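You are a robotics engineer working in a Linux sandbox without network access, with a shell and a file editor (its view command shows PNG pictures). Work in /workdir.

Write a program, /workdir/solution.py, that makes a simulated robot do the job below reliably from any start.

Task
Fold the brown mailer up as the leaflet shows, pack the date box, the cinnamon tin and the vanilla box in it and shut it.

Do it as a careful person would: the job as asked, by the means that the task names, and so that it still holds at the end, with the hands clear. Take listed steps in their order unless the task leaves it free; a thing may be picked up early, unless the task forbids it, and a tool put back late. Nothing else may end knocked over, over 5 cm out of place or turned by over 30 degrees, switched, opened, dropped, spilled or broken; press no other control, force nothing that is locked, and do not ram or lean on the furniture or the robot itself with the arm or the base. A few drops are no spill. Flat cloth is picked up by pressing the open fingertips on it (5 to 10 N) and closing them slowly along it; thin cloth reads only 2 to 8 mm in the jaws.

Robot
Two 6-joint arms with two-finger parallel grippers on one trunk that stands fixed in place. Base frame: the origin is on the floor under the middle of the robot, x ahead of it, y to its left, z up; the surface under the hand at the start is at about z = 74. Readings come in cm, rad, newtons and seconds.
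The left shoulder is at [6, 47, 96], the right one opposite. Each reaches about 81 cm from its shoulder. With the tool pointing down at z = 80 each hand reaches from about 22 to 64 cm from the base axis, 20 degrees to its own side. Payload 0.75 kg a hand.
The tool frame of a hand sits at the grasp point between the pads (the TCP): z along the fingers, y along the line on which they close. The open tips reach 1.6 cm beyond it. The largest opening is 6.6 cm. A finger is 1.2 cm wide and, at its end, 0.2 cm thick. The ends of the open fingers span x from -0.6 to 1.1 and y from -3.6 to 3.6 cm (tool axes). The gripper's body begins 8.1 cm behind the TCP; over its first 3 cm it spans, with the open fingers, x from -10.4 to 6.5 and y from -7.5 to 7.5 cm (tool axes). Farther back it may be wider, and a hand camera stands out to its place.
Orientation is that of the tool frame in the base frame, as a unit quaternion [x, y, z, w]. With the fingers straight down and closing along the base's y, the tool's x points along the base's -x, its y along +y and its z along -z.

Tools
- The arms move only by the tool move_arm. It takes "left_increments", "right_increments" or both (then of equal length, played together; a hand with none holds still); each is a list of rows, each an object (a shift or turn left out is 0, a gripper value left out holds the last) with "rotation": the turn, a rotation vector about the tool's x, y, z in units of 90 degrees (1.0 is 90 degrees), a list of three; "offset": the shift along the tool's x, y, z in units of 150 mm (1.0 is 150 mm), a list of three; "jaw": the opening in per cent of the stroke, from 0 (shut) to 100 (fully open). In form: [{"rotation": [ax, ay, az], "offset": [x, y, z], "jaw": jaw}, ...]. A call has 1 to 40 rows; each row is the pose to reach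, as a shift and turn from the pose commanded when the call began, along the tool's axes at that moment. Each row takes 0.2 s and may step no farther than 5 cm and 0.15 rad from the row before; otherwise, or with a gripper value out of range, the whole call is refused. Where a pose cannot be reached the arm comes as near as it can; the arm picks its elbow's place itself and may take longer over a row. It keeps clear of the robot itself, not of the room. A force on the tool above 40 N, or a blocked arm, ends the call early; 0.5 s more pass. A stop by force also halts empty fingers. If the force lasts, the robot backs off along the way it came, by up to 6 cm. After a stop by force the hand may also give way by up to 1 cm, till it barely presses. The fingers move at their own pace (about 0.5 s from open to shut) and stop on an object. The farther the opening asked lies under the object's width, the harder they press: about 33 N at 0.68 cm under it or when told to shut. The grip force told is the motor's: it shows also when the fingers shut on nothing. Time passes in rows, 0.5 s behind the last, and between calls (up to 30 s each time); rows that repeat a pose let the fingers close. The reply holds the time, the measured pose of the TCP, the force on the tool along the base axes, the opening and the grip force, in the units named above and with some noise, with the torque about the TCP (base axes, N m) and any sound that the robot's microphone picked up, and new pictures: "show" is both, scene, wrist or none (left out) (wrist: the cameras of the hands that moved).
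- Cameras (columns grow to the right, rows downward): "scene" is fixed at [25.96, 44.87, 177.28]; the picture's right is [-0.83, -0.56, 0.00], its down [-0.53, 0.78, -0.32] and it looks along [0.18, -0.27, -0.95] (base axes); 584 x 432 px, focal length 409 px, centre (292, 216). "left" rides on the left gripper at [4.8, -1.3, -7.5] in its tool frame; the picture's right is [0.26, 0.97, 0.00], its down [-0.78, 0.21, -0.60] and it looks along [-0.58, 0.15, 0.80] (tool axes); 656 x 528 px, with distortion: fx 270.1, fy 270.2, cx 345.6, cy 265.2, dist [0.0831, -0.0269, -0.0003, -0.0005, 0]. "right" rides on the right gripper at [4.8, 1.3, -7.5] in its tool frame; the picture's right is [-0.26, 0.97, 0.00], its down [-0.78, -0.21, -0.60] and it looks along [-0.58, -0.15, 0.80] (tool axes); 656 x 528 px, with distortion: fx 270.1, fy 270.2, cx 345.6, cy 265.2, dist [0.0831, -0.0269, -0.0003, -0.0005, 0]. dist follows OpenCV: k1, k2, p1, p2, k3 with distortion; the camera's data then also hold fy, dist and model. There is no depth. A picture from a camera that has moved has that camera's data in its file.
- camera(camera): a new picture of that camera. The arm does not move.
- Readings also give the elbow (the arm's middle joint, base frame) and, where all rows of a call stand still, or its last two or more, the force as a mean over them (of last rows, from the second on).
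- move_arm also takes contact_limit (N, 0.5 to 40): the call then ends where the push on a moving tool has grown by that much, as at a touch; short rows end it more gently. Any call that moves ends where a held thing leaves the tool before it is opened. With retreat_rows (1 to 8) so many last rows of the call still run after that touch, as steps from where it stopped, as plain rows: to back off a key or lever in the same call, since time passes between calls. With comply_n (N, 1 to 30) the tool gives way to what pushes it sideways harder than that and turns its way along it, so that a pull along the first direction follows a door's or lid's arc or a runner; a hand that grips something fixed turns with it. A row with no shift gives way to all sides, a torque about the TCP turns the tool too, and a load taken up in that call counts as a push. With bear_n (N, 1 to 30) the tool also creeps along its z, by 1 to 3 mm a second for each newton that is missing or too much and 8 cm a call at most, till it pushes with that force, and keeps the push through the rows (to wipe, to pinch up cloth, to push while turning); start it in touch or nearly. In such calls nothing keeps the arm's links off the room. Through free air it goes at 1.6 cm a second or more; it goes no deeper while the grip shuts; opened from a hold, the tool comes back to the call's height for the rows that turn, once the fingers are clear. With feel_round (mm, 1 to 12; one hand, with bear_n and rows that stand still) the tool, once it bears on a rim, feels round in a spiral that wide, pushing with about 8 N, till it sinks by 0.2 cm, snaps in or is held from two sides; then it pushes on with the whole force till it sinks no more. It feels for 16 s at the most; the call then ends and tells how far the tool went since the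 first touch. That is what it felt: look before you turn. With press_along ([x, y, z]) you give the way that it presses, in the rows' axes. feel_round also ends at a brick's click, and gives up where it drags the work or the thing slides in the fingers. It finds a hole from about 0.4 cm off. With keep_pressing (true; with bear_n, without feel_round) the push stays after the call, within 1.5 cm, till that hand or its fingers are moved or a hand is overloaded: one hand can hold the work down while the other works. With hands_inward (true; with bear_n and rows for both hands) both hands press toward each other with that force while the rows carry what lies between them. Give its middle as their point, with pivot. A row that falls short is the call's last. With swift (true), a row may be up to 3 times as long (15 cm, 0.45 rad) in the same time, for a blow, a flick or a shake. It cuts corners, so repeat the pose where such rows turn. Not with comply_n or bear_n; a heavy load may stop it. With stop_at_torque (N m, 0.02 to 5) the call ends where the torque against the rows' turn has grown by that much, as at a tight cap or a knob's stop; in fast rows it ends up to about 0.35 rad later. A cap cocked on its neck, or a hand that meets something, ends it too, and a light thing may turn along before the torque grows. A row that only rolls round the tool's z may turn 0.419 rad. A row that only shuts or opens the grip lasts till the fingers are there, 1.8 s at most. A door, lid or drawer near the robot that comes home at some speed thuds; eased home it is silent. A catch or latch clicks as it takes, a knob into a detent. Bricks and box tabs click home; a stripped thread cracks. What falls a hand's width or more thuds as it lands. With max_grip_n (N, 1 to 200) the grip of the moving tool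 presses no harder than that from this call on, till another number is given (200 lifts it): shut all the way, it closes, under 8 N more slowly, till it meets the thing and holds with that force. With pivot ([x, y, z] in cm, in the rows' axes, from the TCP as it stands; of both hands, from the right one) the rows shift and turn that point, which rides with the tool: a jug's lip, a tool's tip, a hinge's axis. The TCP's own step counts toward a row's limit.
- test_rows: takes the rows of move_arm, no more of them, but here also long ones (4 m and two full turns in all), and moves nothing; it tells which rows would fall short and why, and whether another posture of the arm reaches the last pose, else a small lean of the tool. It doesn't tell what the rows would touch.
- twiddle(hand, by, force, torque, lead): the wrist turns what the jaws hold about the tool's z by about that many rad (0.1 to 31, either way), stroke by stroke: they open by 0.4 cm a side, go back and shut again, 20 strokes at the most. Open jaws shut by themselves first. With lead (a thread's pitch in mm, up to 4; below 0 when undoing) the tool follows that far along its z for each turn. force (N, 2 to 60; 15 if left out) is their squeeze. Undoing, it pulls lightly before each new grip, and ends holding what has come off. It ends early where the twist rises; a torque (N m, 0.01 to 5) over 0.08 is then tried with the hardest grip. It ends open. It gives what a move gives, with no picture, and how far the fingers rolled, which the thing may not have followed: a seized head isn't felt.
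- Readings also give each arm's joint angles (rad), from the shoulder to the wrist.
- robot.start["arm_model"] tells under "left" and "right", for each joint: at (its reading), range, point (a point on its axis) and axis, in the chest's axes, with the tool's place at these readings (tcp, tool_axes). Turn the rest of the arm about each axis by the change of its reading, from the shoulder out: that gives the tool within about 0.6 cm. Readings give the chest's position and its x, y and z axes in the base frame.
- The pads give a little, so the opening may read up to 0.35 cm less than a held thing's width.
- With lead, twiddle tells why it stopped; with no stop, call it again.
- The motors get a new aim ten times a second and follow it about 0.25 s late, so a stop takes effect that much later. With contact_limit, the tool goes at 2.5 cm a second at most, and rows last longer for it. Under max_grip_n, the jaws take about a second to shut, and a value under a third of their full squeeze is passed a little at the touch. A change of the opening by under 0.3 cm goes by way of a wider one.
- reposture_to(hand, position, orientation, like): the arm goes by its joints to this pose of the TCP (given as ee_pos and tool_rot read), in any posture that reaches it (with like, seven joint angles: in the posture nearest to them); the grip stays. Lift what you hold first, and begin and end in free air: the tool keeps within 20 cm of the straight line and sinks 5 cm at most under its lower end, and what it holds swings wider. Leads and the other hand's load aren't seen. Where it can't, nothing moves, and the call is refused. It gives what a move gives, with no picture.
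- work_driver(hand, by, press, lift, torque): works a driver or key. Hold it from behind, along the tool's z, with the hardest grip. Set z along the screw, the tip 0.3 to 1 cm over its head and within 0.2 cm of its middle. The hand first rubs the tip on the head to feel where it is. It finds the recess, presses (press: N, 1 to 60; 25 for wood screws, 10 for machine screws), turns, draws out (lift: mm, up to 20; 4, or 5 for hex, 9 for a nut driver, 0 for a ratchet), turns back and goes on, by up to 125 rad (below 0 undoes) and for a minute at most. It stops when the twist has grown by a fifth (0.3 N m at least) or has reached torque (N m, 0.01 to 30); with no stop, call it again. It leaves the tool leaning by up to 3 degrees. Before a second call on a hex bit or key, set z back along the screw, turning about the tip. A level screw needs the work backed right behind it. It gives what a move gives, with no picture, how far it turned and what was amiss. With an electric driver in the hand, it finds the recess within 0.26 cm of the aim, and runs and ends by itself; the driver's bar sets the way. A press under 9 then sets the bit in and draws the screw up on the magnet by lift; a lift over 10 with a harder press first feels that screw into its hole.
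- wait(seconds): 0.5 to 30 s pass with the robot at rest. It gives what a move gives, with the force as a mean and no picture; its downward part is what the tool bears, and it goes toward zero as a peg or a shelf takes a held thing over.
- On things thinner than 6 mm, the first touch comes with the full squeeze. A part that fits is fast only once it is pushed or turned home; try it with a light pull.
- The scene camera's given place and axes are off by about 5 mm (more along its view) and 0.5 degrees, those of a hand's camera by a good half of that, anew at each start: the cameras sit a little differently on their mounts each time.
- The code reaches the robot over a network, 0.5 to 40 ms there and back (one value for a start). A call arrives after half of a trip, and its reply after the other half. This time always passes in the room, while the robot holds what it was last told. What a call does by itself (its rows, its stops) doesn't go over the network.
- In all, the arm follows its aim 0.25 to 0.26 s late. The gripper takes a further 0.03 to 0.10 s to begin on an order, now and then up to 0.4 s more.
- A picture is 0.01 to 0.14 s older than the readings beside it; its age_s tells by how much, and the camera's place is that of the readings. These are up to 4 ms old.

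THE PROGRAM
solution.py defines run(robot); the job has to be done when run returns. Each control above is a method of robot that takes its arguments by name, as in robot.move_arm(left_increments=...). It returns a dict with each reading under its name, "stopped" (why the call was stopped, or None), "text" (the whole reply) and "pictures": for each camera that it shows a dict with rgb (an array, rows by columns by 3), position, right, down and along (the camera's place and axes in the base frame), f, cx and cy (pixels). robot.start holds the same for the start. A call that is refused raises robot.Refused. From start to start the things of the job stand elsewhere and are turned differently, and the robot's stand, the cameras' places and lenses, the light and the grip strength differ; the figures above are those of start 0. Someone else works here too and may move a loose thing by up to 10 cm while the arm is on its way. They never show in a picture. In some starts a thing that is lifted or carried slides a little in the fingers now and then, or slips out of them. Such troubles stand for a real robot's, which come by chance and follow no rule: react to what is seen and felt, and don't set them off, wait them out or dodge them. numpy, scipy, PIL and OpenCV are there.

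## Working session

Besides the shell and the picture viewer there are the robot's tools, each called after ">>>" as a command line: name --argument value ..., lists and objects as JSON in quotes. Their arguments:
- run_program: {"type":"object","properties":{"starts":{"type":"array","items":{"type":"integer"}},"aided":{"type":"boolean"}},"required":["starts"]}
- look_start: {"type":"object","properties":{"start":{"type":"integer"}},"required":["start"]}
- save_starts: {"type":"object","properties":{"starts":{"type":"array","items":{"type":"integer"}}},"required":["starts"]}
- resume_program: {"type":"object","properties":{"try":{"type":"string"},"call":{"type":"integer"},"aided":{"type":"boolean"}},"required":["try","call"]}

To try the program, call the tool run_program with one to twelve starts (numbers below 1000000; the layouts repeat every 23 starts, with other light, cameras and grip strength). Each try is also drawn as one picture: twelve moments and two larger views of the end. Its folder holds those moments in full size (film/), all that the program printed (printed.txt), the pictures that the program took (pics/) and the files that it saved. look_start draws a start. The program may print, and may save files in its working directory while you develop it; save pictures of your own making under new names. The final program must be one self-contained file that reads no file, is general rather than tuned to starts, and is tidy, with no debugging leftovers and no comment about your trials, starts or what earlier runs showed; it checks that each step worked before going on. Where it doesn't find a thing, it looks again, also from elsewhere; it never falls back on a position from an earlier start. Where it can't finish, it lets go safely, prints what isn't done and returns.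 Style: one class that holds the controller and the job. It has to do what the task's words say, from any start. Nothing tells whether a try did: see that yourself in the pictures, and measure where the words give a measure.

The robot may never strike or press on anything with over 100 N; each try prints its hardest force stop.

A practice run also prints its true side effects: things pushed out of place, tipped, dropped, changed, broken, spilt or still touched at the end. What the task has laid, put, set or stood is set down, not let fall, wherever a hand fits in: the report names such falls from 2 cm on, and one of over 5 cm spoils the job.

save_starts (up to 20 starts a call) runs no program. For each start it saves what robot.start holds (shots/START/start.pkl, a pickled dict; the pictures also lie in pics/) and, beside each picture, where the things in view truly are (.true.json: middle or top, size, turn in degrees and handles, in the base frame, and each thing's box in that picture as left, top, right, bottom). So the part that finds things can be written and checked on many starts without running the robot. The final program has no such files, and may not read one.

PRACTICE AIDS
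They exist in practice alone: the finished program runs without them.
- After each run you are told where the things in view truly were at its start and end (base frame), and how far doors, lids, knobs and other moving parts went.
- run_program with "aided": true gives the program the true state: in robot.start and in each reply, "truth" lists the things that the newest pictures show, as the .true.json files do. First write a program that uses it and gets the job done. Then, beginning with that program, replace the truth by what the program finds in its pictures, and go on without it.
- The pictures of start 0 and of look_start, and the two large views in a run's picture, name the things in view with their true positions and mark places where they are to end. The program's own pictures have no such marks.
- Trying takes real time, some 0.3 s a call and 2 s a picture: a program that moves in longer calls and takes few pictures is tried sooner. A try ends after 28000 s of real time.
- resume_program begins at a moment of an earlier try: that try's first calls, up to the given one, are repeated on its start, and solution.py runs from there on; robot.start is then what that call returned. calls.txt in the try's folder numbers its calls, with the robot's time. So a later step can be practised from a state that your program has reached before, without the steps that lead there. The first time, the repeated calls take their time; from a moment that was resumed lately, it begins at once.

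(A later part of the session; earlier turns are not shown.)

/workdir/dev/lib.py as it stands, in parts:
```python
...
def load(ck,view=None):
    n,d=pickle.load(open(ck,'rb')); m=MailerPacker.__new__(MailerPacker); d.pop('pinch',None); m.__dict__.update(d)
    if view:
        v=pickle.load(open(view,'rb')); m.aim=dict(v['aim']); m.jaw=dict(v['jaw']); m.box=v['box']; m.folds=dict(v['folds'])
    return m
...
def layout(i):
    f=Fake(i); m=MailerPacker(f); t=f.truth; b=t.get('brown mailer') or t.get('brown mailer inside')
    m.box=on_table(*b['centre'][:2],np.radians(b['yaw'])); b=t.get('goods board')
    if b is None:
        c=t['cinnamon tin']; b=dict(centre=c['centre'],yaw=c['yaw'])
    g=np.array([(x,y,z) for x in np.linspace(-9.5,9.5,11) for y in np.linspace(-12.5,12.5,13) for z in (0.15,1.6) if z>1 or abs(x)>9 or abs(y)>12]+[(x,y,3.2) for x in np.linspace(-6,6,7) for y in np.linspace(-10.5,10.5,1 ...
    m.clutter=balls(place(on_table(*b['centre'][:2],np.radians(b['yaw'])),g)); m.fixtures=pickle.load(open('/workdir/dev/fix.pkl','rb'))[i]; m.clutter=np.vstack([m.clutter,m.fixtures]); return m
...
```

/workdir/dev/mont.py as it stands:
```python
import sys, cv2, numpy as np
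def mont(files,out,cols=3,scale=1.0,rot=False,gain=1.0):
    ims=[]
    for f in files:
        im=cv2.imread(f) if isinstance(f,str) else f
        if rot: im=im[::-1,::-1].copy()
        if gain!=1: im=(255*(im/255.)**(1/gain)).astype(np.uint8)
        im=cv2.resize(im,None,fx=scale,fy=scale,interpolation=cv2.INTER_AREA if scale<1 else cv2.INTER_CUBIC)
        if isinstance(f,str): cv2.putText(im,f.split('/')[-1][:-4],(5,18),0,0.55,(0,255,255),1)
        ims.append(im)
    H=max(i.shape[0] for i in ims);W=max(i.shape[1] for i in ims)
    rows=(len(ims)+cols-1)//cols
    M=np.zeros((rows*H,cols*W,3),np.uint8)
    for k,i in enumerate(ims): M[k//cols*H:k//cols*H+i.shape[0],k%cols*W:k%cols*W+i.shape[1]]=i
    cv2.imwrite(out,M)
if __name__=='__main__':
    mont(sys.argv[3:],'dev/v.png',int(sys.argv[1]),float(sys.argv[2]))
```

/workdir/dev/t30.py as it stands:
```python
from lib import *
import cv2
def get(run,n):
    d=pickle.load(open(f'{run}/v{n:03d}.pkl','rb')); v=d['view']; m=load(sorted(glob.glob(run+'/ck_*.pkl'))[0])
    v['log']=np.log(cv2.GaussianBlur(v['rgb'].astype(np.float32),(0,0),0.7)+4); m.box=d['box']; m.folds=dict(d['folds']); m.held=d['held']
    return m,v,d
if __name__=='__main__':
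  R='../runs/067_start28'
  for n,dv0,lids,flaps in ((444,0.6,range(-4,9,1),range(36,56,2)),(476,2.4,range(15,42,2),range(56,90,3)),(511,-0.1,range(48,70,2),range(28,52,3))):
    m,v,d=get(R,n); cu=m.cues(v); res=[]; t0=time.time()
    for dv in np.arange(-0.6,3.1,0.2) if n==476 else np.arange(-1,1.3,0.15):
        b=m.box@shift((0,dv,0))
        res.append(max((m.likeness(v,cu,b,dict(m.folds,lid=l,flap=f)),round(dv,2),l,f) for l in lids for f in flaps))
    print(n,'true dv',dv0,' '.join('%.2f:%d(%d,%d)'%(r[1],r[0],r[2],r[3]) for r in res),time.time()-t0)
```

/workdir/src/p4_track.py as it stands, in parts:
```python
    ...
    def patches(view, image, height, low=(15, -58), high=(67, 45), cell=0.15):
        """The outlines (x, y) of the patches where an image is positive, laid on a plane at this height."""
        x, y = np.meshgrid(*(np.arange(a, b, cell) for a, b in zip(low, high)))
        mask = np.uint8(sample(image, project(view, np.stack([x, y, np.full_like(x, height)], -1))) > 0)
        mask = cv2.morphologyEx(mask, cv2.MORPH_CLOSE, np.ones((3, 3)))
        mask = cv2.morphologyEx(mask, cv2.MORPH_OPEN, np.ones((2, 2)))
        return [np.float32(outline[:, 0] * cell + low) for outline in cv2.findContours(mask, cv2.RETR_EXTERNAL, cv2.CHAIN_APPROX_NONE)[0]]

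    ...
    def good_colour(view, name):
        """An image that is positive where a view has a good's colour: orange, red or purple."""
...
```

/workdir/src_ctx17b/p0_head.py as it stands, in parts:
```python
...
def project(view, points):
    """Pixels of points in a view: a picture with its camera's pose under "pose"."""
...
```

```bash
cd /workdir/dev; cat lib.py; cat harness.py; ls ../runs/079_start88/v3[5-9]*; cat > t50.py <<'E'
from t30 import *
R='../runs/079_start88'
ims=[]
for n in (358,385):
    try:
        m,v,d=get(R,n)
    except Exception as e: print(n,e); continue
    m=load(R+'/ck_f385.pkl')
    c=project(v,np.array([43.9,-15.5,76.]))
    x,y=int(c[0]),int(c[1])
    crop=v['rgb'][max(y-70,0):y+70,max(x-90,0):x+90]
    col=m.good_colour(v,'cinnamon tin')[max(y-70,0):y+70,max(x-90,0):x+90]
    ims.append(np.vstack([cv2.resize(crop,None,fx=4,fy=4,interpolation=cv2.INTER_CUBIC),cv2.resize(np.dstack([np.uint8(255*(col>t)) for t in (0,0.1,0.16)]),None,fx=4,fy=4,interpolation=cv2.INTER_NEAREST)]))
    for foot in (75.6,74):
      for least in (0,0.05,0.1,0.16):
        for o in sorted(m.patches(v,m.good_colour(v,'cinnamon tin')-least,foot+0.8),key=cv2.contourArea)[:-4:-1]:
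            mid,s,a=cv2.minAreaRect(o); print(n,foot,least,np.round(mid,1),np.round(s,1),round(a),round(cv2.contourArea(cv2.convexHull(o))/np.prod(s),2))
cv2.imwrite('v.png',np.hstack(ims)[...,::-1])
E
OMP_NUM_THREADS=1 python3 t50.py
```

```text
import sys,pickle,json,glob,time,os
import numpy as np
np.set_printoptions(precision=2,suppress=True,linewidth=200)
SRC=''.join(open(f).read() for f in sorted(glob.glob('/workdir/src/p[0-8]*.py')))
exec(compile(SRC,'src','exec'))
sys.path.insert(0,'/workdir/dev')
from mont import mont
class Fake:
    def __init__(s,i):
        s.start=pickle.load(open(f'/workdir/shots/{i}/start.pkl','rb')); s.pics=dict(s.start['pictures'])
        s.truth={t['name']:t for c in ('left','right','scene') for t in json.load(open(glob.glob(f'/workdir/shots/{i}/pics/*{c}.true.json')[0]))['things']}
    def camera(s,camera): return {'pictures':{camera:s.pics[camera]}}
def yaw_of(T): return np.degrees(np.arctan2(T[1,0],T[0,0]))

def load(ck,view=None):
    n,d=pickle.load(open(ck,'rb')); m=MailerPacker.__new__(MailerPacker); d.pop('pinch',None); m.__dict__.update(d)
    if view:
        v=pickle.load(open(view,'rb')); m.aim=dict(v['aim']); m.jaw=dict(v['jaw']); m.box=v['box']; m.folds=dict(v['folds'])
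    return m
def why(m,hand,plans,things=None,n=12):
    things=m.surroundings(hand) if things is None else things
    k=0
    for plan in plans:
        path,jaws,states=zip(*plan['steps']); touch=plan.get('touch',()); rest=[x for x in PANELS if x not in touch]
        for q in ([plan['from']] if 'from' in plan else m.postures(hand,path[0])):
            ch=m.track(hand,q,path,99,9)[1:]; lw=m.leeway(ch)
            if lw<0.03:
                if lw>-0.6: L=np.minimum(ch-LOW,HIGH-ch); i,j=np.unravel_index(L.argmin(),L.shape); print('  lee %.2f step %d joint %d swing %.2f'%(lw,i,j,np.abs(np.diff(ch,axis=0)).max(initial=0)))
                continue
            c=[m.clearance(hand,q,j,np.vstack([things,m.card_points(f,rest)]),m.card_points(f,touch)) for q,j,f in zip(ch,jaws,states)]
            print('z',path[-1][:3,2],'lee %.2f'%lw,'clear',np.round(c,1)); k+=1
        if k>=n: break
def layout(i):
    f=Fake(i); m=MailerPacker(f); t=f.truth; b=t.get('brown mailer') or t.get('brown mailer inside')
    m.box=on_table(*b['centre'][:2],np.radians(b['yaw'])); b=t.get('goods board')
    if b is None:
        c=t['cinnamon tin']; b=dict(centre=c['centre'],yaw=c['yaw'])
    g=np.array([(x,y,z) for x in np.linspace(-9.5,9.5,11) for y in np.linspace(-12.5,12.5,13) for z in (0.15,1.6) if z>1 or abs(x)>9 or abs(y)>12]+[(x,y,3.2) for x in np.linspace(-6,6,7) for y in np.linspace(-10.5,10.5,11)])
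    m.clutter=balls(place(on_table(*b['centre'][:2],np.radians(b['yaw'])),g)); m.fixtures=pickle.load(open('/workdir/dev/fix.pkl','rb'))[i]; m.clutter=np.vstack([m.clutter,m.fixtures]); return m
def where(B): return '(%.0f %.0f %.0f)'%(*B[:2,3],yaw_of(B))
def showlog(run,ck,a,b,tip=TIP,hand=None,box=None):
    m=load(ck); B=np.linalg.inv(m.box if box is None else box)
    for n,h,sent,q,w,way,push,aim in pickle.load(open(run+'/log.pkl','rb')):
        if a<=n<=b and hand in (None,h):
            T=B@m.forward(h,q+m.zero[h]); A=B@m.forward(h,aim+m.zero[h])
            print(n,h[0],'tip',place(T,tip),'aim',place(A,tip),'F',(B[:3,:3]@w[:3]).round(1),'push',(B[:3,:3]@push).round(1),'y',T[:3,1].round(1))
class Dry(MailerPacker):
    """offline stand-in: plays nothing, the arm is where it is aimed"""
    def play(s,orders,options):
        for h in orders: s.sent[h]=orders[h][-1][0]
    def swing(s,h,g): s.aim[h]=g; s.sent[h]=s.forward(h,g)
    def joints(s,h): return s.aim[h] if hasattr(s,'aim') else MailerPacker.joints(s,h)
    def rep(s,h,tag='',tip=None): print('rep',h,tag)
    def see(s,tag='',cam=''): pass
    def observe(s,tag='',cam=''): print('observe',tag)
    def ck(s,n): print('ck',n)
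    note=rep
class Mute:
    Refused=KeyError
    def wait(s,**k): pass
def dry(exp,ck,view=None,prep=None):
    m=load(ck,view); m.__class__=Dry; m.robot=Mute(); g=dict(globals()); exec(open(exp).read(),g)
    if prep: prep(m)
    g['experiment'](m); return m
def culprit(m,hand,plan,things=None):
    """nearest thing per step"""
    things=m.surroundings(hand) if things is None else things
    path,jaws,states=zip(*plan['steps']); touch=plan.get('touch',())
    ch=max((m.track(hand,q,path,99,9)[1:] for q in m.postures(hand,path[0])),key=m.leeway); out=[]
    for q,j,s in zip(ch,jaws,states):
        c={n:(m.clearance(hand,q,j,NOTHING,m.card_points(s,[n])) if n in touch else m.clearance(hand,q,j,m.card_points(s,[n]),balls(np.array([[500,0,0]])))) for n in PANELS}
        c['things']=m.clearance(hand,q,j,things,balls(np.array([[500,0,0]]))); c['none']=m.clearance(hand,q,j,NOTHING,balls(np.array([[500,0,0]])))-1e-6
        n=min(c,key=c.get); out.append('%s %.1f'%(n.replace('left ','L').replace('right ','R'),c[n]))
    return 'lee %.2f '%m.leeway(ch)+' | '.join(out)
def margin_of(m,hand,plan,things=None,floor=-9):
    things=m.surroundings(hand) if things is None else things
    path,jaws,states=zip(*plan['steps']); touch=plan.get('touch',()); rest=[x for x in PANELS if x not in touch]
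    ch=max((m.track(hand,q,path,99,9)[1:] for q in m.postures(hand,path[0])),key=m.leeway); lw=m.leeway(ch)
    if lw<0.03: return -9,lw
    w=9
    for q,j,f in list(zip(ch,jaws,states))[::-1]:
        w=min(w,m.clearance(hand,q,j,np.vstack([things,m.card_points(f,rest)]),m.card_points(f,touch)))
        if w<floor: break
    return w,lw
Dry.ang=lambda s,*a:''
Dry.heard=lambda s,x:2
def truth_of(v): return pickle.load(open(v,'rb'))['truth']

class Walk(Dry):
    """offline walk through the whole job"""
    def observe(s,*a,**k):
        if sys._getframe(1).f_code.co_name=='right_back': s.folds['back']=min(s.folds['back']+1.5,86)
        if not k.get('tilts',(0,0))[0]: s.box=on_table(*footing(s.box))
    def confirm(s): pass
    def observe_lid(s): pass
    def observe_side(s,side): pass

    def note(s,*a): pass
    def bear(s,*a): pass
    def plough(s,h,plan,f): s.aim[h]=plan['chain'][-1]; s.sent[h]=s.forward(h,s.aim[h]); s.move(h,shift(-2.5*plan['ways'][0]+UP)@s.aimed(h)); return 3.6
    def grip(s,h,n): s.held[h]=n
    def fit_good(s,n,f,sp): s.reply=dict(s.reply,right_width=GOODS[n][1]); return f
    def find_goods(s):
        for n in GOODS:
            t=s.truth[n]; s.goods[n]=shift((0,0,t['foot_top_z'][0]-TABLE))@on_table(*t['centre'][:2],np.radians(t['yaw']))
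def walker(i):
    m=layout(i); m.truth=Fake(i).truth; m.__class__=Walk; m.robot=Mute()
    for h in HANDS: m.park(h)
    return m
def walk(i,upto=99,m=None,start=1):
    import traceback
    m=m or walker(i); o='%2d %s'%(i,where(m.box))
    for k,(name,f) in list(enumerate(m.stages()))[start:upto]:
        t0=time.time()
        try: f(); o+=' | %s %.0fs'%(where(m.box) if k in(1,2,3,6) else k,time.time()-t0)
        except Exception as e:
            tb=traceback.extract_tb(sys.exc_info()[2]); o+=' FAIL %s: %r at %s'%(name,e,'>'.join('%s:%d'%(t.name,t.lineno) for t in tb[1:] if t.name!='<lambda>')); break
    print(o,flush=True); return m
def resumed(ck):
    m=load(ck); m.__class__=Walk; m.robot=Mute(); m.truth=pickle.load(open(sorted(glob.glob(os.path.dirname(ck)+'/v*.pkl'))[-1],'rb'))['truth']; return m


# ======== development harness (not part of the final program) ========
import sys, pickle, base64, zlib, time, traceback
np.set_printoptions(precision=1, suppress=True, linewidth=200)
def short(n): return n.replace('brown mailer ','').replace('right ','R').replace('left ','L').replace(' wall','').replace('wall ','').replace('lid wing','wing').replace('tuck ','').replace(' ','')
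def yaw_of(T): return np.degrees(np.arctan2(T[1,0],T[0,0]))
def where(B): return '(%.1f %.1f %.0f)'%(*B[:2,3],yaw_of(B))
LOG=[]
NAMES={'front wall':'front','back wall':'back','lid':'lid','tuck flap':'flap',**{f'{d} {a}':f'{d} {b}' for d in HANDS for a,b in (('front ear','front ear'),('back ear','back ear'),('outer wall','outer'),('wall top','top'),('inner wall','inner'),('lid wing','wing'))}}
MID={'floor':(0,0),'front':(0,-9.78),'back':(0,9.82),'lid':(0,19.45),'flap':(0,28.8),**{f'{d} {a}':(SIDE[d]*u,v) for d in HANDS for a,u,v in (('outer',14,0),('top',17.98,0),('inner',21.91,0),('front ear',12.76,-9.68),('back ear',12.76,9.68),('wing',11.9,19.48))}}
def log(*a):
    with open('log.txt','a') as f: print(*a,file=f)
class Spy:
    def __init__(s,robot,n=0): s.r=robot; s.n=n; s.start=robot.start; s.Refused=robot.Refused; s.truth={}; s.new={}; s.sounds=[]
    def __getattr__(s,name):
        if name.startswith('__'): raise AttributeError(name)
        def f(**kw):
            r=getattr(s.r,name)(**kw); s.n+=1
            if r.get('truth'): s.new={t['name']:t for t in r['truth']}; s.truth.update(s.new)
            if r.get('stopped'): log('   [%d] STOPPED'%s.n,r['stopped'])
            for l in r['text'].split('\n'):
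                if 'sound' in l.lower() or 'heard' in l or 'click' in l or 'thud' in l or 'out of reach' in l: log('   [%d]'%s.n,l[:150])
            return r
        return f
class Dev(MailerPacker):
    def play(s,orders,options):
        r=MailerPacker.play(s,orders,options)
        if not r:
            for h in orders: LOG.append((s.robot.n,h,s.sent[h],s.joints(h)-s.zero[h],np.r_[s.reply[h+'_wrist_force'],s.reply[h+'_wrist_torque']],s.way[h].copy(),s.push[h].copy(),s.aim[h]-s.zero[h],s.reply[h+'_width']))
        return r
    def note(s,h,tag,tip=TIP): s.rep(h,tag,tip)
    def true_state(s):
        T={('floor' if n=='brown mailer' else NAMES.get(n[13:])):t for n,t in s.robot.new.items() if n.startswith('brown mailer')}; T.pop(None,None)
        if len(T)<3: return None
        folds=dict(s.folds,**{n:t['now'] for n,t in T.items() if 'now' in t}); F=panel_frames(folds)
        def known(n): return n in ('floor',None) or (n in T and known(PANELS[n][0]))
        ns=[n for n in T]; W=np.array([1 if known(n) else 0.15 for n in ns])[:,None]
        P=np.array([place(F[n],(*MID[n],0.15)) for n in ns]); Q=np.array([T[n]['centre'] for n in ns])+(0,0,0.04)
        B0=np.linalg.inv(s.fix)@s.box if hasattr(s,'fix') else s.box
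        x=least_squares(lambda x:np.r_[(W*(place(B0@nudge(x),P)-Q)).ravel(),0.01*x[:3],0.1*x[3:]],np.zeros(6)).x
        return B0@nudge(x),folds
    def look(s,camera):
        v=MailerPacker.look(s,camera); s._tag=sys._getframe(2).f_code.co_name
        if s.box is not None: s.keep(v,s._tag)
        return v
    def fit_mailer(s,view,creases=(),tilts=(0,0)):
        s._ask=(creases,tilts); s.keep(view,s._tag); s._ask=None; B0,F0=s.box,dict(s.folds)
        st=MailerPacker.fit_mailer(s,view,creases,tilts); D=np.linalg.inv(B0)@st['box']
        def off(D): return '%s %s'%(D[:3,3].round(1)+0,np.degrees(Rotation.from_matrix(D[:3,:3]).as_rotvec()).round()+0)
        o='   [%d] %s %s moved %s '%(s.robot.n,s._tag,where(st['box']),off(D))+' '.join('%s=%.0f'%(short(n),st[n]) for n in PANELS if n in creases or abs(st[n]-F0[n])>4)
        with s.imagining(st):
            t=s.true_state()
            if t:
                if not hasattr(s,'fix'): s.fix=s.box@np.linalg.inv(t[0])
                D=np.linalg.inv(s.fix@t[0])@s.box; e=' '.join('%s %.0f not %.0f'%(short(n),t[1][n],st[n]) for n in PANELS if abs(t[1][n]-st[n])>4.5 and n not in s.locked)
                if e or np.abs(D[:2,3]).max()>0.25 or np.abs(D[:3,:3]-np.eye(3)).max()>0.03: o+='  ERR %s %s'%(off(D),e)
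        log(o); return st
    def observe_side(s,side):
        MailerPacker.observe_side(s,side); log('   [%d] side scan'%s.robot.n,[round(s.folds[n]) for n in side_creases(side)],{k[13:]:t['now'] for k,t in s.robot.new.items() if side in k and 'wall' in k})
    def observe_lid(s):
        MailerPacker.observe_lid(s); t=s.true_state(); T={n:s.robot.new.get('brown mailer '+k,{}).get('now') for n,k in (('lid','lid'),('flap','tuck flap'))}
        log('   [%d] lid scan %s lid=%.0f flap=%.0f'%(s.robot.n,where(s.box),s.folds['lid'],s.folds['flap']),T,(np.linalg.inv(s.fix@t[0])@s.box)[:2,3] if t else '')
    def ck(s,name):
        d={k:v for k,v in s.__dict__.items() if k not in ('robot','sightings','reply') and not k.startswith('_')}
        d['reply']={k:v for k,v in s.reply.items() if k not in ('pictures','arm_model','truth')}
        pickle.dump((s.robot.n,d),open('ck_%s.pkl'%name,'wb')); log('== ck',name,'call',s.robot.n,'t=%.0f'%s.reply['clock'])
    def keep(s,v,tag=''):
        pickle.dump(dict(view={k:x for k,x in v.items() if k!='log'},box=s.box,folds=dict(s.folds),truth=dict(s.robot.truth),new=list(s.robot.new),aim={h:s.joints(h) for h in HANDS},jaw=dict(s.jaw),tag=tag,ask=getattr(s,'_ask',None),held=dict(s.held),fix=getattr(s,'fix',None),zero=dict(s.zero),mount=dict(s.mount),locked=list(s.locked),tints=getattr(s,'tints',None),clutter=s.clutter,goods=dict(s.goods),packed=list(s.packed)),open('v%03d.pkl'%s.robot.n,'wb'))
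    def rep(s,h,tag='',tip=TIP):
        B=np.linalg.inv(s.box); a=place(B@s.here(h),tip); b=place(B@s.aimed(h),tip)
        log('   [%d]'%s.robot.n,tag,h[0],'tip',a,'err',a-b,'F',B[:3,:3]@np.array(s.reply[h+'_wrist_force']),'w',s.reply[h+'_width'])
def run(robot):
    if CK:
        n,d=pickle.loads(zlib.decompress(base64.b64decode(CK))); m=Dev.__new__(Dev); m.__dict__.update(d); m.robot=Spy(robot,n)
    if CK and m.__dict__.pop('fresh',0): m.reply=m.robot.wait(seconds=0.5)
    if CK: pass
    else: m=Dev(Spy(robot))
    try: experiment(m)
    except SystemError as e: print(e)
    except Exception: print(''.join(traceback.format_exc().splitlines(True)[-7:]))
    pickle.dump(LOG,open('log.pkl','wb'))
def _report(s,goal,trouble):
    tb=traceback.extract_tb(trouble.__traceback__); w='>'.join(t.name for t in tb[1:] if t.name not in ('require','<lambda>','play','drive','move','follow','follow_all'))
    o='!! [%d] t=%.0f %s: %s (%s)'%(s.robot.n,s.reply['clock'],goal,str(trouble)[:90],w); log(o); print(o); s.ck('f%d'%s.robot.n); s._fails=getattr(s,'_fails',0)+1
    if s._fails>=MAXFAIL: raise SystemError('enough')
def _reached(s,k):
    s.done=k+1
    if k==0: s.observe()
    s.ck('s%d'%s.done)
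    if s.done>=UPTO: raise SystemError('up to here')
def _achieve(s,goal,stage):
    k=getattr(s,'done',0); ok=MailerPacker.achieve(s,goal,stage)
    if ok: _reached(s,k)
    return ok
Dev.achieve=_achieve; Dev.stages=lambda s:MailerPacker.stages(s)[getattr(s,'done',0):]
Dev.report=_report; MAXFAIL=5; UPTO=99
def _peek(s,tag='',cams=('scene',)):
    T={}; C={}
    for c in cams:
        s.look(c); T.update({NAMES.get(n[13:]):x['now'] for n,x in s.robot.new.items() if 'now' in x and n.startswith('brown mailer')})
        C.update({NAMES.get(n[13:],'floor'):x['centre'] for n,x in s.robot.new.items() if n.startswith('brown mailer') and 'centre' in x})
    B=np.linalg.inv(s.box)@s.fix
    o='   [%d] t=%.1f peek %s '%(s.robot.n,s.reply['clock'],tag)+' '.join('%s=%.0f'%(short(n),a) for n,a in T.items() if abs(a)>2 and not (s.fixed(n) and n not in('front','back')))
    log(o+' '+' '.join('%s%s'%(n,place(B,C[n])) for n in ('floor','lid','flap') if n in C))
Dev.peek=_peek
../runs/079_start88/v357.pkl
../runs/079_start88/v358.pkl
../runs/079_start88/v362.pkl
../runs/079_start88/v374.pkl
../runs/079_start88/v379.pkl
../runs/079_start88/v384.pkl
../runs/079_start88/v385.pkl
../runs/079_start88/v392.pkl
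../runs/079_start88/v393.pkl
../runs/079_start88/v394.pkl
358 75.6 0 [ 44.1 -15.6] [4.6 7.9] 87 0.79
358 75.6 0.05 [ 45.1 -15.7] [4.4 5.5] 87 0.85
358 75.6 0.05 [ 40.7 -17.2] [0.2 0.7] 72 0.79
358 75.6 0.1 [ 45.5 -15.7] [4.2 4.6] 85 0.82
358 75.6 0.16 [ 45.8 -15.9] [3.6 3.9] 90 0.71
358 74 0 [ 44.1 -15.6] [4.6 8.1] 87 0.8
358 74 0.05 [ 45.2 -15.7] [4.4 5.7] 87 0.85
358 74 0.05 [ 40.7 -17.2] [0.3 0.6] 90 0.75
358 74 0.1 [ 45.5 -15.8] [4. 5.] 90 0.81
358 74 0.16 [ 45.9 -15.8] [3.9 3.6] 0 0.72
385 75.6 0 [ 44.  -15.7] [7.9 4.5] 0 0.79
385 75.6 0.05 [ 45.1 -15.8] [4.4 5.5] 90 0.84
385 75.6 0.05 [ 40.6 -17.1] [0.2 0.2] 90 1.0
385 75.6 0.1 [ 45.4 -15.7] [4.1 4.8] 85 0.79
385 75.6 0.16 [ 45.9 -15.8] [3.6 3.6] 0 0.7
385 74 0 [ 44.1 -15.7] [4.5 8.1] 90 0.78
385 74 0.05 [ 45.2 -15.8] [4.4 5.5] 90 0.85
385 74 0.05 [ 40.7 -17.2] [0.3 0.3] 90 0.75
385 74 0.1 [ 45.5 -15.8] [4. 5.] 90 0.81
385 74 0.16 [ 45.9 -15.8] [3.9 3.6] 0 0.69
```

View /workdir/dev/v.png

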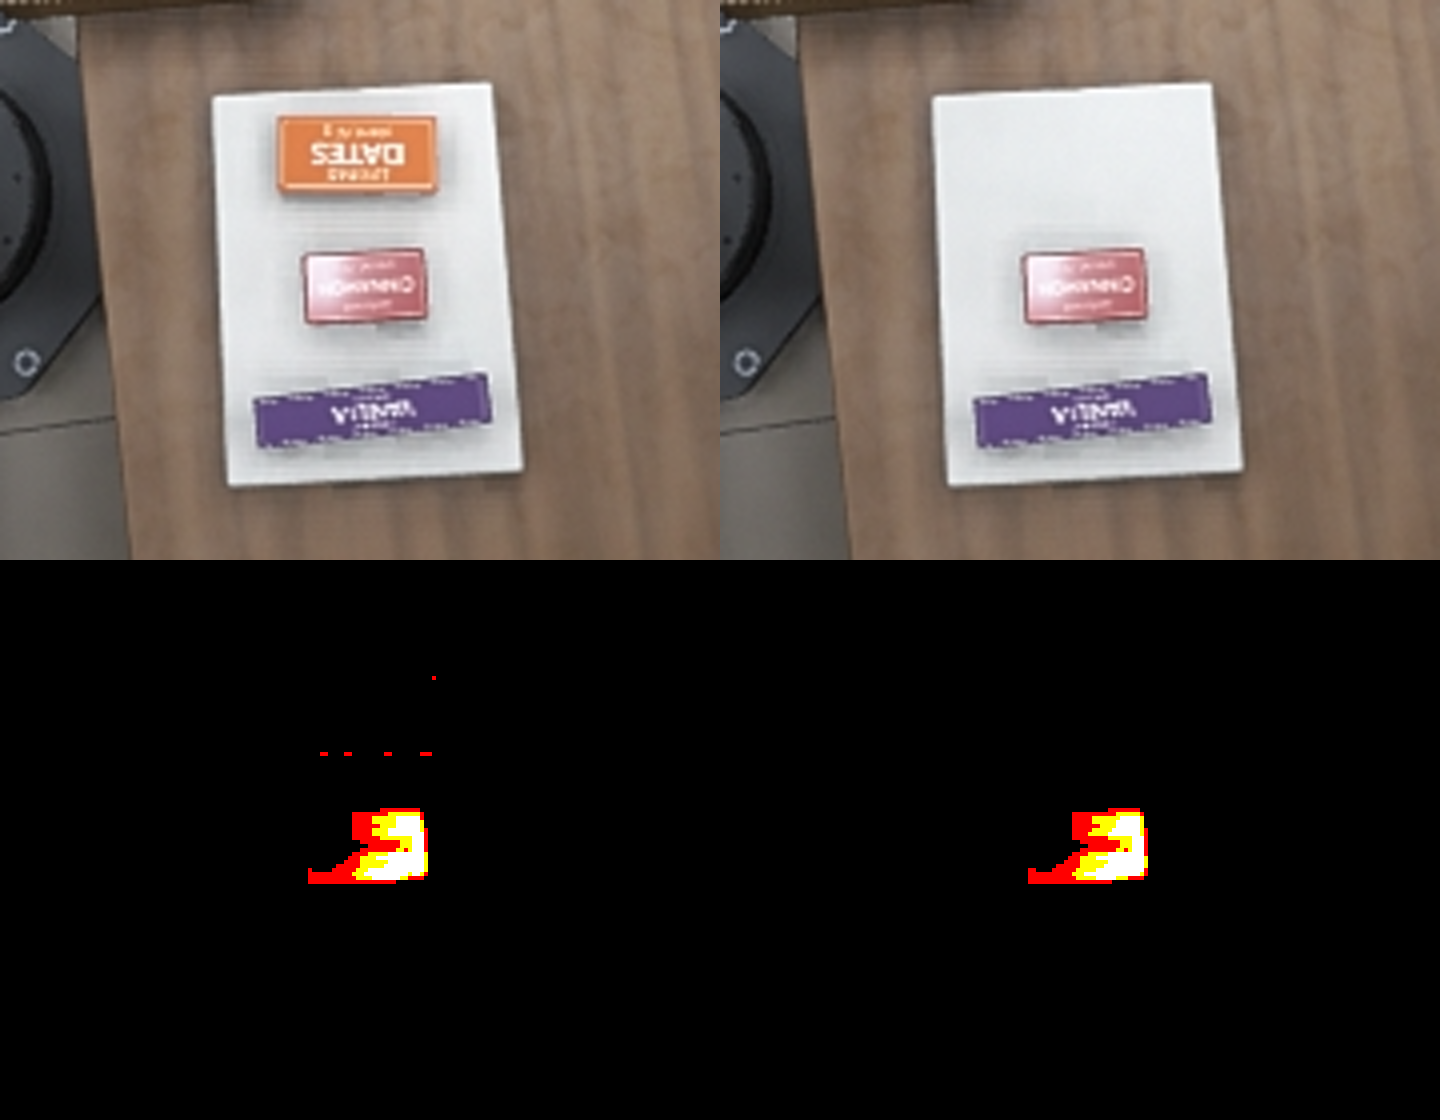

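```bash
cd /workdir; cat src/p1_arm.py src/p3_way.py
```

```text
class MailerPacker:
    """The controller of the two arms, and the job."""

    def __init__(self, robot):
        self.robot = robot
        self.reply = robot.start
        self.shoulder = {hand: np.array([6.0, -47.0 * SIDE[hand], 96.0]) for hand in HANDS}
        self.zero = {hand: np.zeros(6) for hand in HANDS}
        self.mount = {camera: np.zeros(6) for camera in HANDS + ("scene",)}
        self.aim = {hand: self.joints(hand) for hand in HANDS}
        self.sent = {hand: self.forward(hand, self.aim[hand]) for hand in HANDS}
        self.way = {hand: np.zeros(6) for hand in HANDS}
        self.push = {hand: np.zeros(3) for hand in HANDS}
        self.jaw = {hand: STROKE for hand in HANDS}
        self.tints = None
        self.box = None
        self.folds = {name: 0.0 for name in PANELS}
        self.fixtures = self.clutter = NOTHING
        self.worked = {EAR}
        self.held = {}
        self.stands = {}
        self.locked = []
        self.load = None
        self.goods = {}
        self.packed = []

    # ------------------------------------------------------------------------------------- kinematics

    def joints(self, hand):
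        """The joint angles as they truly are."""
        return np.delete(self.reply[f"{hand}_joint angles"], 2) + self.zero[hand]

    def links(self, hand, q):
        """The tool's pose, and a point on each joint's axis with that axis."""
        sign, shoulder = SIDE[hand], self.shoulder[hand]
        base = about_z(sign * q[0])
        forearm = base @ about_y(q[1] + q[2])
        fork = forearm @ about_z(sign * q[3])
        flange = fork @ about_y(q[4]) @ about_z(sign * q[5])
        elbow = shoulder + base @ about_y(q[1]) @ UPPER_ARM
        wrist = elbow + FOREARM * forearm[:, 2]
        points = np.array([shoulder, shoulder, elbow, wrist, wrist, wrist])
        axes = np.array([sign * UP, base[:, 1], base[:, 1], sign * forearm[:, 2], fork[:, 1], sign * flange[:, 2]])
        return pose(flange, wrist + HAND_LENGTH * flange[:, 2]), points, axes

    def forward(self, hand, q):
        return self.links(hand, q)[0]

    def postures(self, hand, target):
        """The two sets of joint angles that give a pose, one for each way of bending the wrist."""
        sign, upper = SIDE[hand], np.linalg.norm(UPPER_ARM)
        crank = np.arctan2(UPPER_ARM[0], UPPER_ARM[2])
        x, y, z = wrist = target[:3, 3] - HAND_LENGTH * target[:3, 2] - self.shoulder[hand]
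        bend = np.arccos(np.clip((wrist @ wrist - upper ** 2 - FOREARM ** 2) / (2 * upper * FOREARM), -1, 1))
        lean = np.arctan2(np.hypot(x, y), z) - np.arctan2(FOREARM * np.sin(bend), upper + FOREARM * np.cos(bend))
        swing = np.arctan2(y, x)
        rest = (about_z(swing) @ about_y(lean + bend)).T @ target[:3, :3]
        return [np.array([sign * swing, lean - crank, bend + crank, sign * np.arctan2(k * rest[1, 2], k * rest[0, 2]),
                          k * np.arccos(np.clip(rest[2, 2], -1, 1)), sign * np.arctan2(k * rest[2, 1], -k * rest[2, 0])])
                for k in (1, -1)]

    def track(self, hand, q, waypoints, step=2.5, angle=0.1):
        """The joint angles along straight lines through the waypoints, starting from `q`."""
        chain, last = [q], self.forward(hand, q)
        for waypoint in waypoints:
            for target in between(last, waypoint, step, angle):
                changes = [(option - chain[-1] + np.pi) % (2 * np.pi) - np.pi for option in self.postures(hand, target)]
                chain.append(chain[-1] + min(changes, key=lambda change: np.abs(change).sum()))
            last = waypoint
        return np.array(chain)

    @staticmethod
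    def leeway(chain):
        """How far (rad) a track stays from the joints' limits and from a sudden swing of the wrist."""
        swing = np.abs(np.diff(chain, axis=0)).max(initial=0)
        return min((chain - LOW).min(), (HIGH - chain).min(), 0.7 - swing)

    def here(self, hand):
        """The tool's true pose."""
        return self.forward(hand, self.joints(hand))

    def reading(self, hand):
        """The tool's pose as the robot has it."""
        return self.forward(hand, self.joints(hand) - self.zero[hand])

    def aimed(self, hand):
        return self.forward(hand, self.aim[hand])

    # ----------------------------------------------------------------------------------------- motion

    def order(self, hand, q, push):
        """The pose to command so that the soft joints come to `q` and the tool pushes with `push` (N)."""
        frame, points, axes = self.links(hand, q)
        torques = np.cross(axes, place(frame, TIP) - points) @ push / 100
        levers = np.cross(axes, place(frame, (0, 0, -12)) - points) @ -UP
        lag = SAG_PER_LEVER * levers - (FRICTION + FRICTION_PER_LEVER * np.abs(levers)) * self.way[hand]
        return self.forward(hand, q - self.zero[hand] - lag + torques / STIFFNESS)

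    def steer(self, hand, q, moving=True):
        """Notes the way that each joint has been moving, which its friction works against."""
        self.way[hand] = np.clip(self.way[hand] + moving * (q - self.aim[hand]) / 0.002, -1, 1)
        self.aim[hand] = q

    def leg(self, hand, last, waypoint, force, jaw, step):
        """The poses and openings to command on a straight way; the push and the opening change evenly."""
        chain, orders = self.track(hand, self.aim[hand], [waypoint], step), [last]
        for q, part in zip(chain[1:], np.linspace(self.push[hand], force, len(chain))[1:]):
            self.steer(hand, q)
            orders += between(orders[-1], self.order(hand, q, part), max(1.5 * step, 1.5), 0.14)
        openings = np.linspace(self.jaw[hand], jaw, len(orders))
        self.push[hand], self.jaw[hand] = np.array(force, float), float(jaw)
        return list(zip(orders, openings))[1:]

    def drive(self, ways, step=2.5, hold=0, **options):
        """Takes one hand, or both in step, through waypoints, each with a push and an opening."""
        for hand, way in ways.items():
            chain = self.track(hand, self.aim[hand], [goal[0] for goal in way], step)
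            require((chain > LOW - 0.05).all() and (chain < HIGH + 0.04).all(), f"the {hand} hand cannot reach")
        orders = {hand: [(self.sent[hand], self.jaw[hand])] for hand in ways}
        for stage in zip(*ways.values()):
            legs = {hand: self.leg(hand, orders[hand][-1][0], *goal, step) for hand, goal in zip(ways, stage)}
            count = max(map(len, legs.values()))
            for hand, leg in legs.items():
                orders[hand] += [leg[k * len(leg) // count] for k in range(count)]
        self.play({hand: rows[1:] + rows[-1:] * hold for hand, rows in orders.items()}, options)

    def move(self, hand, *waypoints, push=(0, 0, 0), jaw=None, **options):
        jaw = self.jaw[hand] if jaw is None else jaw
        self.drive({hand: [(frame, push, jaw) for frame in waypoints or [self.aimed(hand)]]}, **options)

    def play(self, orders, options):
        """Sends poses and openings as rows. A stop because card has left fingers that only push it does not count."""
        while any(orders.values()):
            rows = {hand: self.rows(self.sent[hand], part[:40]) for hand, part in orders.items()}
            count = min(map(len, rows.values()))
            self.reply = self.robot.move_arm(**{f"{hand}_increments": part[:count] for hand, part in rows.items()}, **options)
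            stop = self.reply["stopped"] or ""
            slip = re.match(r"stopped in row (\d+) \((\w+) hand\): the held thing left", stop)
            if slip and list(orders) == [slip[2]] and slip[2] not in self.held and not self.load:
                pusher, holder, rest = slip[2], OTHER[slip[2]], orders[slip[2]][int(slip[1]) - 1:]
                wanted, self.sent = self.sent[holder], {hand: self.reading(hand) for hand in HANDS}
                self.play({holder: [(frame, self.jaw[holder]) for frame in between(self.sent[holder], wanted)]}, {})
                orders = {pusher: [(frame, rest[0][1]) for frame in between(self.sent[pusher], rest[0][0])] + rest[1:]}
            elif stop or "out of reach" in self.reply["text"]:
                self.resume(HANDS if stop else orders)
                require(not stop, stop)
                return
            else:
                self.sent.update({hand: part[count - 1][0] for hand, part in orders.items()})
                orders = {hand: part[count:] for hand, part in orders.items()}

    @staticmethod
    def rows(start, orders):
        """The rows of one call, which ends before its turn comes near half a circle."""
        rows = []
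        for frame, opening in orders:
            row = np.linalg.inv(start) @ frame
            spin = Rotation.from_matrix(row[:3, :3]).as_rotvec() / (np.pi / 2)
            rows.append({"offset": (row[:3, 3] / 15).tolist(), "rotation": spin.tolist(),
                         "jaw": float(np.clip(100 * opening / STROKE, 0, 100))})
            if np.linalg.norm(spin) > 1.6:
                break
        return rows

    def resume(self, hands):
        """After a stop the robot takes the poses that it reads as its commands."""
        for hand in hands:
            self.aim[hand], self.sent[hand], self.push[hand] = self.joints(hand), self.reading(hand), np.zeros(3)

    def swing(self, hand, goal):
        """Goes to these joint angles by turning all joints evenly."""
        for q in np.linspace(self.aim[hand], goal, int(np.abs(goal - self.aim[hand]).max() / 1.0) + 2)[1:]:
            before = self.aim[hand], self.way[hand]
            self.steer(hand, q)
            target = self.order(hand, q, np.zeros(3))
            try:
                self.reply = self.robot.reposture_to(
                    hand=hand, position=target[:3, 3].tolist(), like=np.insert(q, 2, 0).tolist(),
                    orientation=Rotation.from_matrix(target[:3, :3]).as_quat().tolist())
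            except self.robot.Refused:
                self.aim[hand], self.way[hand] = before
                raise
            self.sent[hand] = target
            if self.reply["stopped"]:
                self.resume(HANDS)
                raise RuntimeError(f"the {hand} arm was stopped on its way")

    # ------------------------------------------------------------------------------------ keeping clear

    def arm_points(self, hand, q, jaw):
        """The fingers, the rest of the hand and the arm's links, as balls."""
        frame, joints, _ = self.links(hand, q)
        fingers, palm = (place(frame, np.vstack([half, half * (1, -1, 1)]))
                         for half in (FINGER[0] + (0, jaw / 2, 0), np.vstack([part[0] for part in PALM])))
        links = np.vstack([np.linspace(joints[3], joints[2], 8), np.linspace(joints[2], joints[0], 8)])
        return balls(fingers), balls(palm), balls(links, ARM_RADIUS)

    def panel(self, name, state={}):
        """Where a panel of the blank's drawing is. A state may name other folds and another place of the box."""
        return state.get("box", self.box) @ panel_frames({**self.folds, **state})[name]

    def card_points(self, state={}, names=PANELS):
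        """Points all over these panels of the mailer."""
        if self.box is None or not names:
            return NOTHING
        box, frames = state.get("box", self.box), panel_frames({**self.folds, **state})
        return balls(np.vstack([place(box @ frames[name], PANEL_POINTS[name]) for name in names]), CARD / 2)

    def assume(self, state):
        self.box = state.get("box", self.box)
        self.folds = {name: state.get(name, angle) for name, angle in self.folds.items()}

    @contextlib.contextmanager
    def imagining(self, state):
        before = dict(self.folds, box=self.box)
        self.assume(state)
        try:
            yield
        finally:
            self.assume(before)

    def surroundings(self, hand):
        """All that a hand must keep off besides the mailer."""
        other = OTHER[hand]
        return np.vstack([self.clutter, *self.arm_points(other, self.aim[other], self.jaw[other])])

    def clearance(self, hand, q, jaw, things, touched=NOTHING):
        """How near (cm) the arm comes to the table, the stand and things; the fingers may meet `touched`."""
        frame = self.forward(hand, q)

        def gap(others, solids, inner):
            local = (others[:, :3] - frame[:3, 3]) @ frame[:3, :3]
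            near = np.abs(local + (0, 0, 10)).max(1) < 22
            local = local[near]
            local[:, 1] = np.abs(local[:, 1]) - inner
            return min(((planes[:, :3] @ local.T + planes[:, 3:]).max(0) - others[near, 3]).min(initial=9)
                       for _, planes in solids)

        fingers, palm, links = self.arm_points(hand, q, jaw)
        body = balls(self.shoulder[hand] - np.outer((0, 5, 10), UP), BODY_RADIUS)
        everything = np.vstack([things, touched])
        parts = np.vstack([fingers, palm, links[:12]])
        stand = np.hypot(np.maximum(parts[:, 0] - STAND_FRONT, 0), np.maximum(parts[:, 2] - STAND_TOP, 0))
        tall = everything[everything[:, 2] + everything[:, 3] > links[:, 2].min() - 9]
        arm = cdist(links[:, :3], tall[:, :3]) - tall[:, 3] - ARM_RADIUS
        return min(gap(things, [FINGER], jaw / 2), gap(everything, PALM, 0), 5 * gap(body, PALM, 0), arm.min(initial=9),
                   (stand - parts[:, 3]).min() - 0.5, palm[:, 2].min() - TABLE, links[:, 2].min() - ARM_RADIUS - TABLE,
                   fingers[:, 2].min() - TABLE + 3 * (len(touched) > 0))

    def travel(self, hand, goal):
        """Takes the arm to these joint angles by a way that is clear."""
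        things, start = np.vstack([self.surroundings(hand), self.card_points()]), self.aim[hand]

        def room(q):
            gap = self.clearance(hand, q, self.jaw[hand], things)
            if hand == "right" and self.load:
                points = place(self.forward(hand, q) @ self.load["in hand"], good_points(self.load["name"]))
                gap = min(gap, (cdist(points, things[:, :3]) - things[:, 3]).min() - 0.5, points[:, 2].min() - TABLE)
            return gap

        def clear(a, b):
            for q in np.linspace(a, b, int(np.abs(b - a).max() / 0.05) + 2):
                margins = [end + 4 * np.abs(q - at).max() for end, at in zip(ends, (start, goal))]
                if room(q) < min(2.5, *margins):
                    return False
            return True

        ends = [room(q) - 0.3 for q in (start, goal)]
        raised = [[q - (0, lift, 0, 0, 0, 0) for q in (start, goal)] for lift in (0.15, 0.3, 0.5, 0.8)]
        routes = [[]] + [route for pair in raised for route in (pair[:1], pair[1:], pair)]
        chance = np.random.default_rng(0)
        routes += [[np.clip(q + chance.normal(0, (0.25, 0.25, 0.3, 0.5, 0.5, 0.5)), LOW + 0.1, HIGH - 0.1)
                    for q in raised[k % 4]] for k in range(300)]
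        for route in routes:
            stops = [self.aim[hand], *route, goal]
            if all(q[1] > -0.85 for q in route) and all(clear(a, b) for a, b in zip(stops, stops[1:])):
                with contextlib.suppress(self.robot.Refused):
                    for q in stops[1:]:
                        self.swing(hand, q)
                    return
        raise RuntimeError(f"the {hand} arm has no clear way")

    def card_gap(self, state):
        """How near (cm) the mailer comes to the stand and to the goods on their board."""
        points = self.card_points(state)[:, :3]
        stand = np.hypot(np.maximum(points[:, 0] - STAND_FRONT, 0),
                         np.maximum(np.maximum(points[:, 2] - STAND_TOP, STAND_BOTTOM - points[:, 2]), 0))
        return min(stand.min(), cKDTree(points).query(self.clutter[:, :3], distance_upper_bound=9)[0].min(initial=9))

    def vetted(self, hand, plans, things=None, margin=0.8):
        """Those plans that the arm can follow clear of everything, each with its joint angles. A plan has steps:
        a tool pose, an opening and the mailer's state. It names the panels that the fingers touch, and may say
        that it goes on from given joint angles, and which poses must be in reach later."""
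        things = self.surroundings(hand) if things is None else things
        for plan in plans:
            path, jaws, states = zip(*plan["steps"])
            touch = plan.get("touch", ())
            rest = plan.get("avoid", [name for name in PANELS if name not in touch])
            if "from" in plan:
                chains = [self.track(hand, plan["from"], path, 99, 9)[1:]]
            else:
                chains = [self.track(hand, q, path[1:], 99, 9) for q in self.postures(hand, path[0])
                          if self.leeway(q[None]) > 0.03]
            chains = [chain for chain in chains if self.leeway(chain) > 0.03
                      and self.leeway(self.track(hand, chain[-1], plan.get("later", ()), 5, 0.25)) > 0.03]
            chains.sort(key=lambda chain: 0.02 * np.abs(chain[0] - self.aim[hand]).sum() - min(self.leeway(chain), 0.3))
            for chain in chains:
                if all(self.clearance(hand, q, jaw, np.vstack([things, self.card_points(state, rest)]),
                                      self.card_points(state, touch)) > margin
                       for q, jaw, state in list(zip(chain, jaws, states))[::-1]):
                    yield dict(plan, chain=chain, path=path)
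                    break

    def feasible(self, hand, plans, margin):
        """The first plan that the arm could follow with the other arm out of the way, or None."""
        return next(self.vetted(hand, plans, self.clutter, margin), None)

    def approach(self, hand, plans, things=None):
        """Goes to the start of the first plan that the arm can follow, and returns it."""
        for plan in self.vetted(hand, plans, things):
            self.travel(hand, plan["chain"][0])
            return plan
        raise RuntimeError(f"the {hand} hand cannot get to its work")

    @staticmethod
    def stay_at(frame):
        return {"steps": [(frame, STROKE, {})]}

    def follow(self, hand, steps, **options):
        self.follow_all({hand: steps}, **options)

    def follow_all(self, plans, **options):
        """Takes one hand or both through steps of their plans."""
        self.worked.update(name for steps in plans.values() for _, _, state in steps for name in state)
        self.drive({hand: [(frame, state.get("push", np.zeros(3)), jaw) for frame, jaw, state in steps]
                    for hand, steps in plans.items()}, **options)
        for steps in plans.values():
            self.assume(steps[-1][2])

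    def bearing(self, hand, point):
        """The heading (degrees) from the shoulder to a point."""
        x, y, _ = point - self.shoulder[hand]
        return np.degrees(np.arctan2(y, x))

    def park(self, hand):
        """Takes the hand aside, out of the scene camera's view of the work."""
        self.approach(hand, [self.stay_at(tool((32, -60 * SIDE[hand], TABLE + 26), -25 * SIDE[hand], 5))])

    # ------------------------------------------------------------------------------------ calibration

    def viewpoints(self, hand, target, roll, tilt, height):
        """Tool poses from which the hand's camera looks at a point on the table, or as near it as it can."""
        axis = np.array([-0.58, -0.15 * SIDE[hand], 0.8])
        home = unit((self.shoulder[hand] - target) * (1, 1, 0))
        for back in (0, 5, 10, 15, 20, -6, -12):
            for swerve in (0, 25, -25):
                frame = tool(target + back * home + height * UP, self.bearing(hand, target) + swerve, tilt, roll)
                eye, sight = place(frame, (4.8, 0, -7.5)), frame[:3, :3] @ axis
                seen = eye + sight * (eye[2] - TABLE) / max(-sight[2], 0.6)
                yield self.stay_at(shift((target + back * home - seen) * (1, 1, 0)) @ frame)

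    def calibrate(self):
        """Learns where hands and cameras truly are from pictures of the flat blank."""
        stations = ((0, 0, 16, 4), (75, 20, 12, 8), (0, 25, 12, 14), (-75, 35, 10, 0), (-70, 0, 16, 12),
                    (0, -15, 12, -3), (90, 45, 12, 2))
        for hand in HANDS:
            self.move(hand, jaw=STROKE)
            self.park(hand)
        sightings, fingers = [self.find_blank()], []
        for hand in HANDS:
            views = []
            for roll, tilt, height, v in stations:
                try:
                    self.approach(hand, self.viewpoints(hand, place(self.box, (0, v, 0)), roll, tilt, height))
                except RuntimeError:
                    continue
                views.append(self.look(hand))
                yaw = footing(self.box)[2]
                frame = self.search_blank(views[-1], self.box[:2, 3], 8, yaw + np.radians(np.arange(-12, 13, 2)))
                match = self.fit_blank(views[-1], frame, np.array([1, 1, 1, 0.05, 0.05, 0.05]))[1]
                if len(match[0]) > 60:
                    sightings.append((views[-1], match))
            require(len(views) > 2, f"the {hand} hand cannot get over the blank")
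            fingers.append((views[0], self.match_fingers(views)))
            self.park(hand)
        before = self.box
        sightings.append(self.find_blank())
        require(np.abs(place(self.box, PANEL_POINTS["lid"]) - place(before, PANEL_POINTS["lid"])).max() < 0.5, "the blank has been moved")
        require(self.adjust(sightings, fingers) < 1.2, "the cameras do not agree")
        self.find_fixtures(self.posed(sightings[-1][0]))
        self.find_goods()
```

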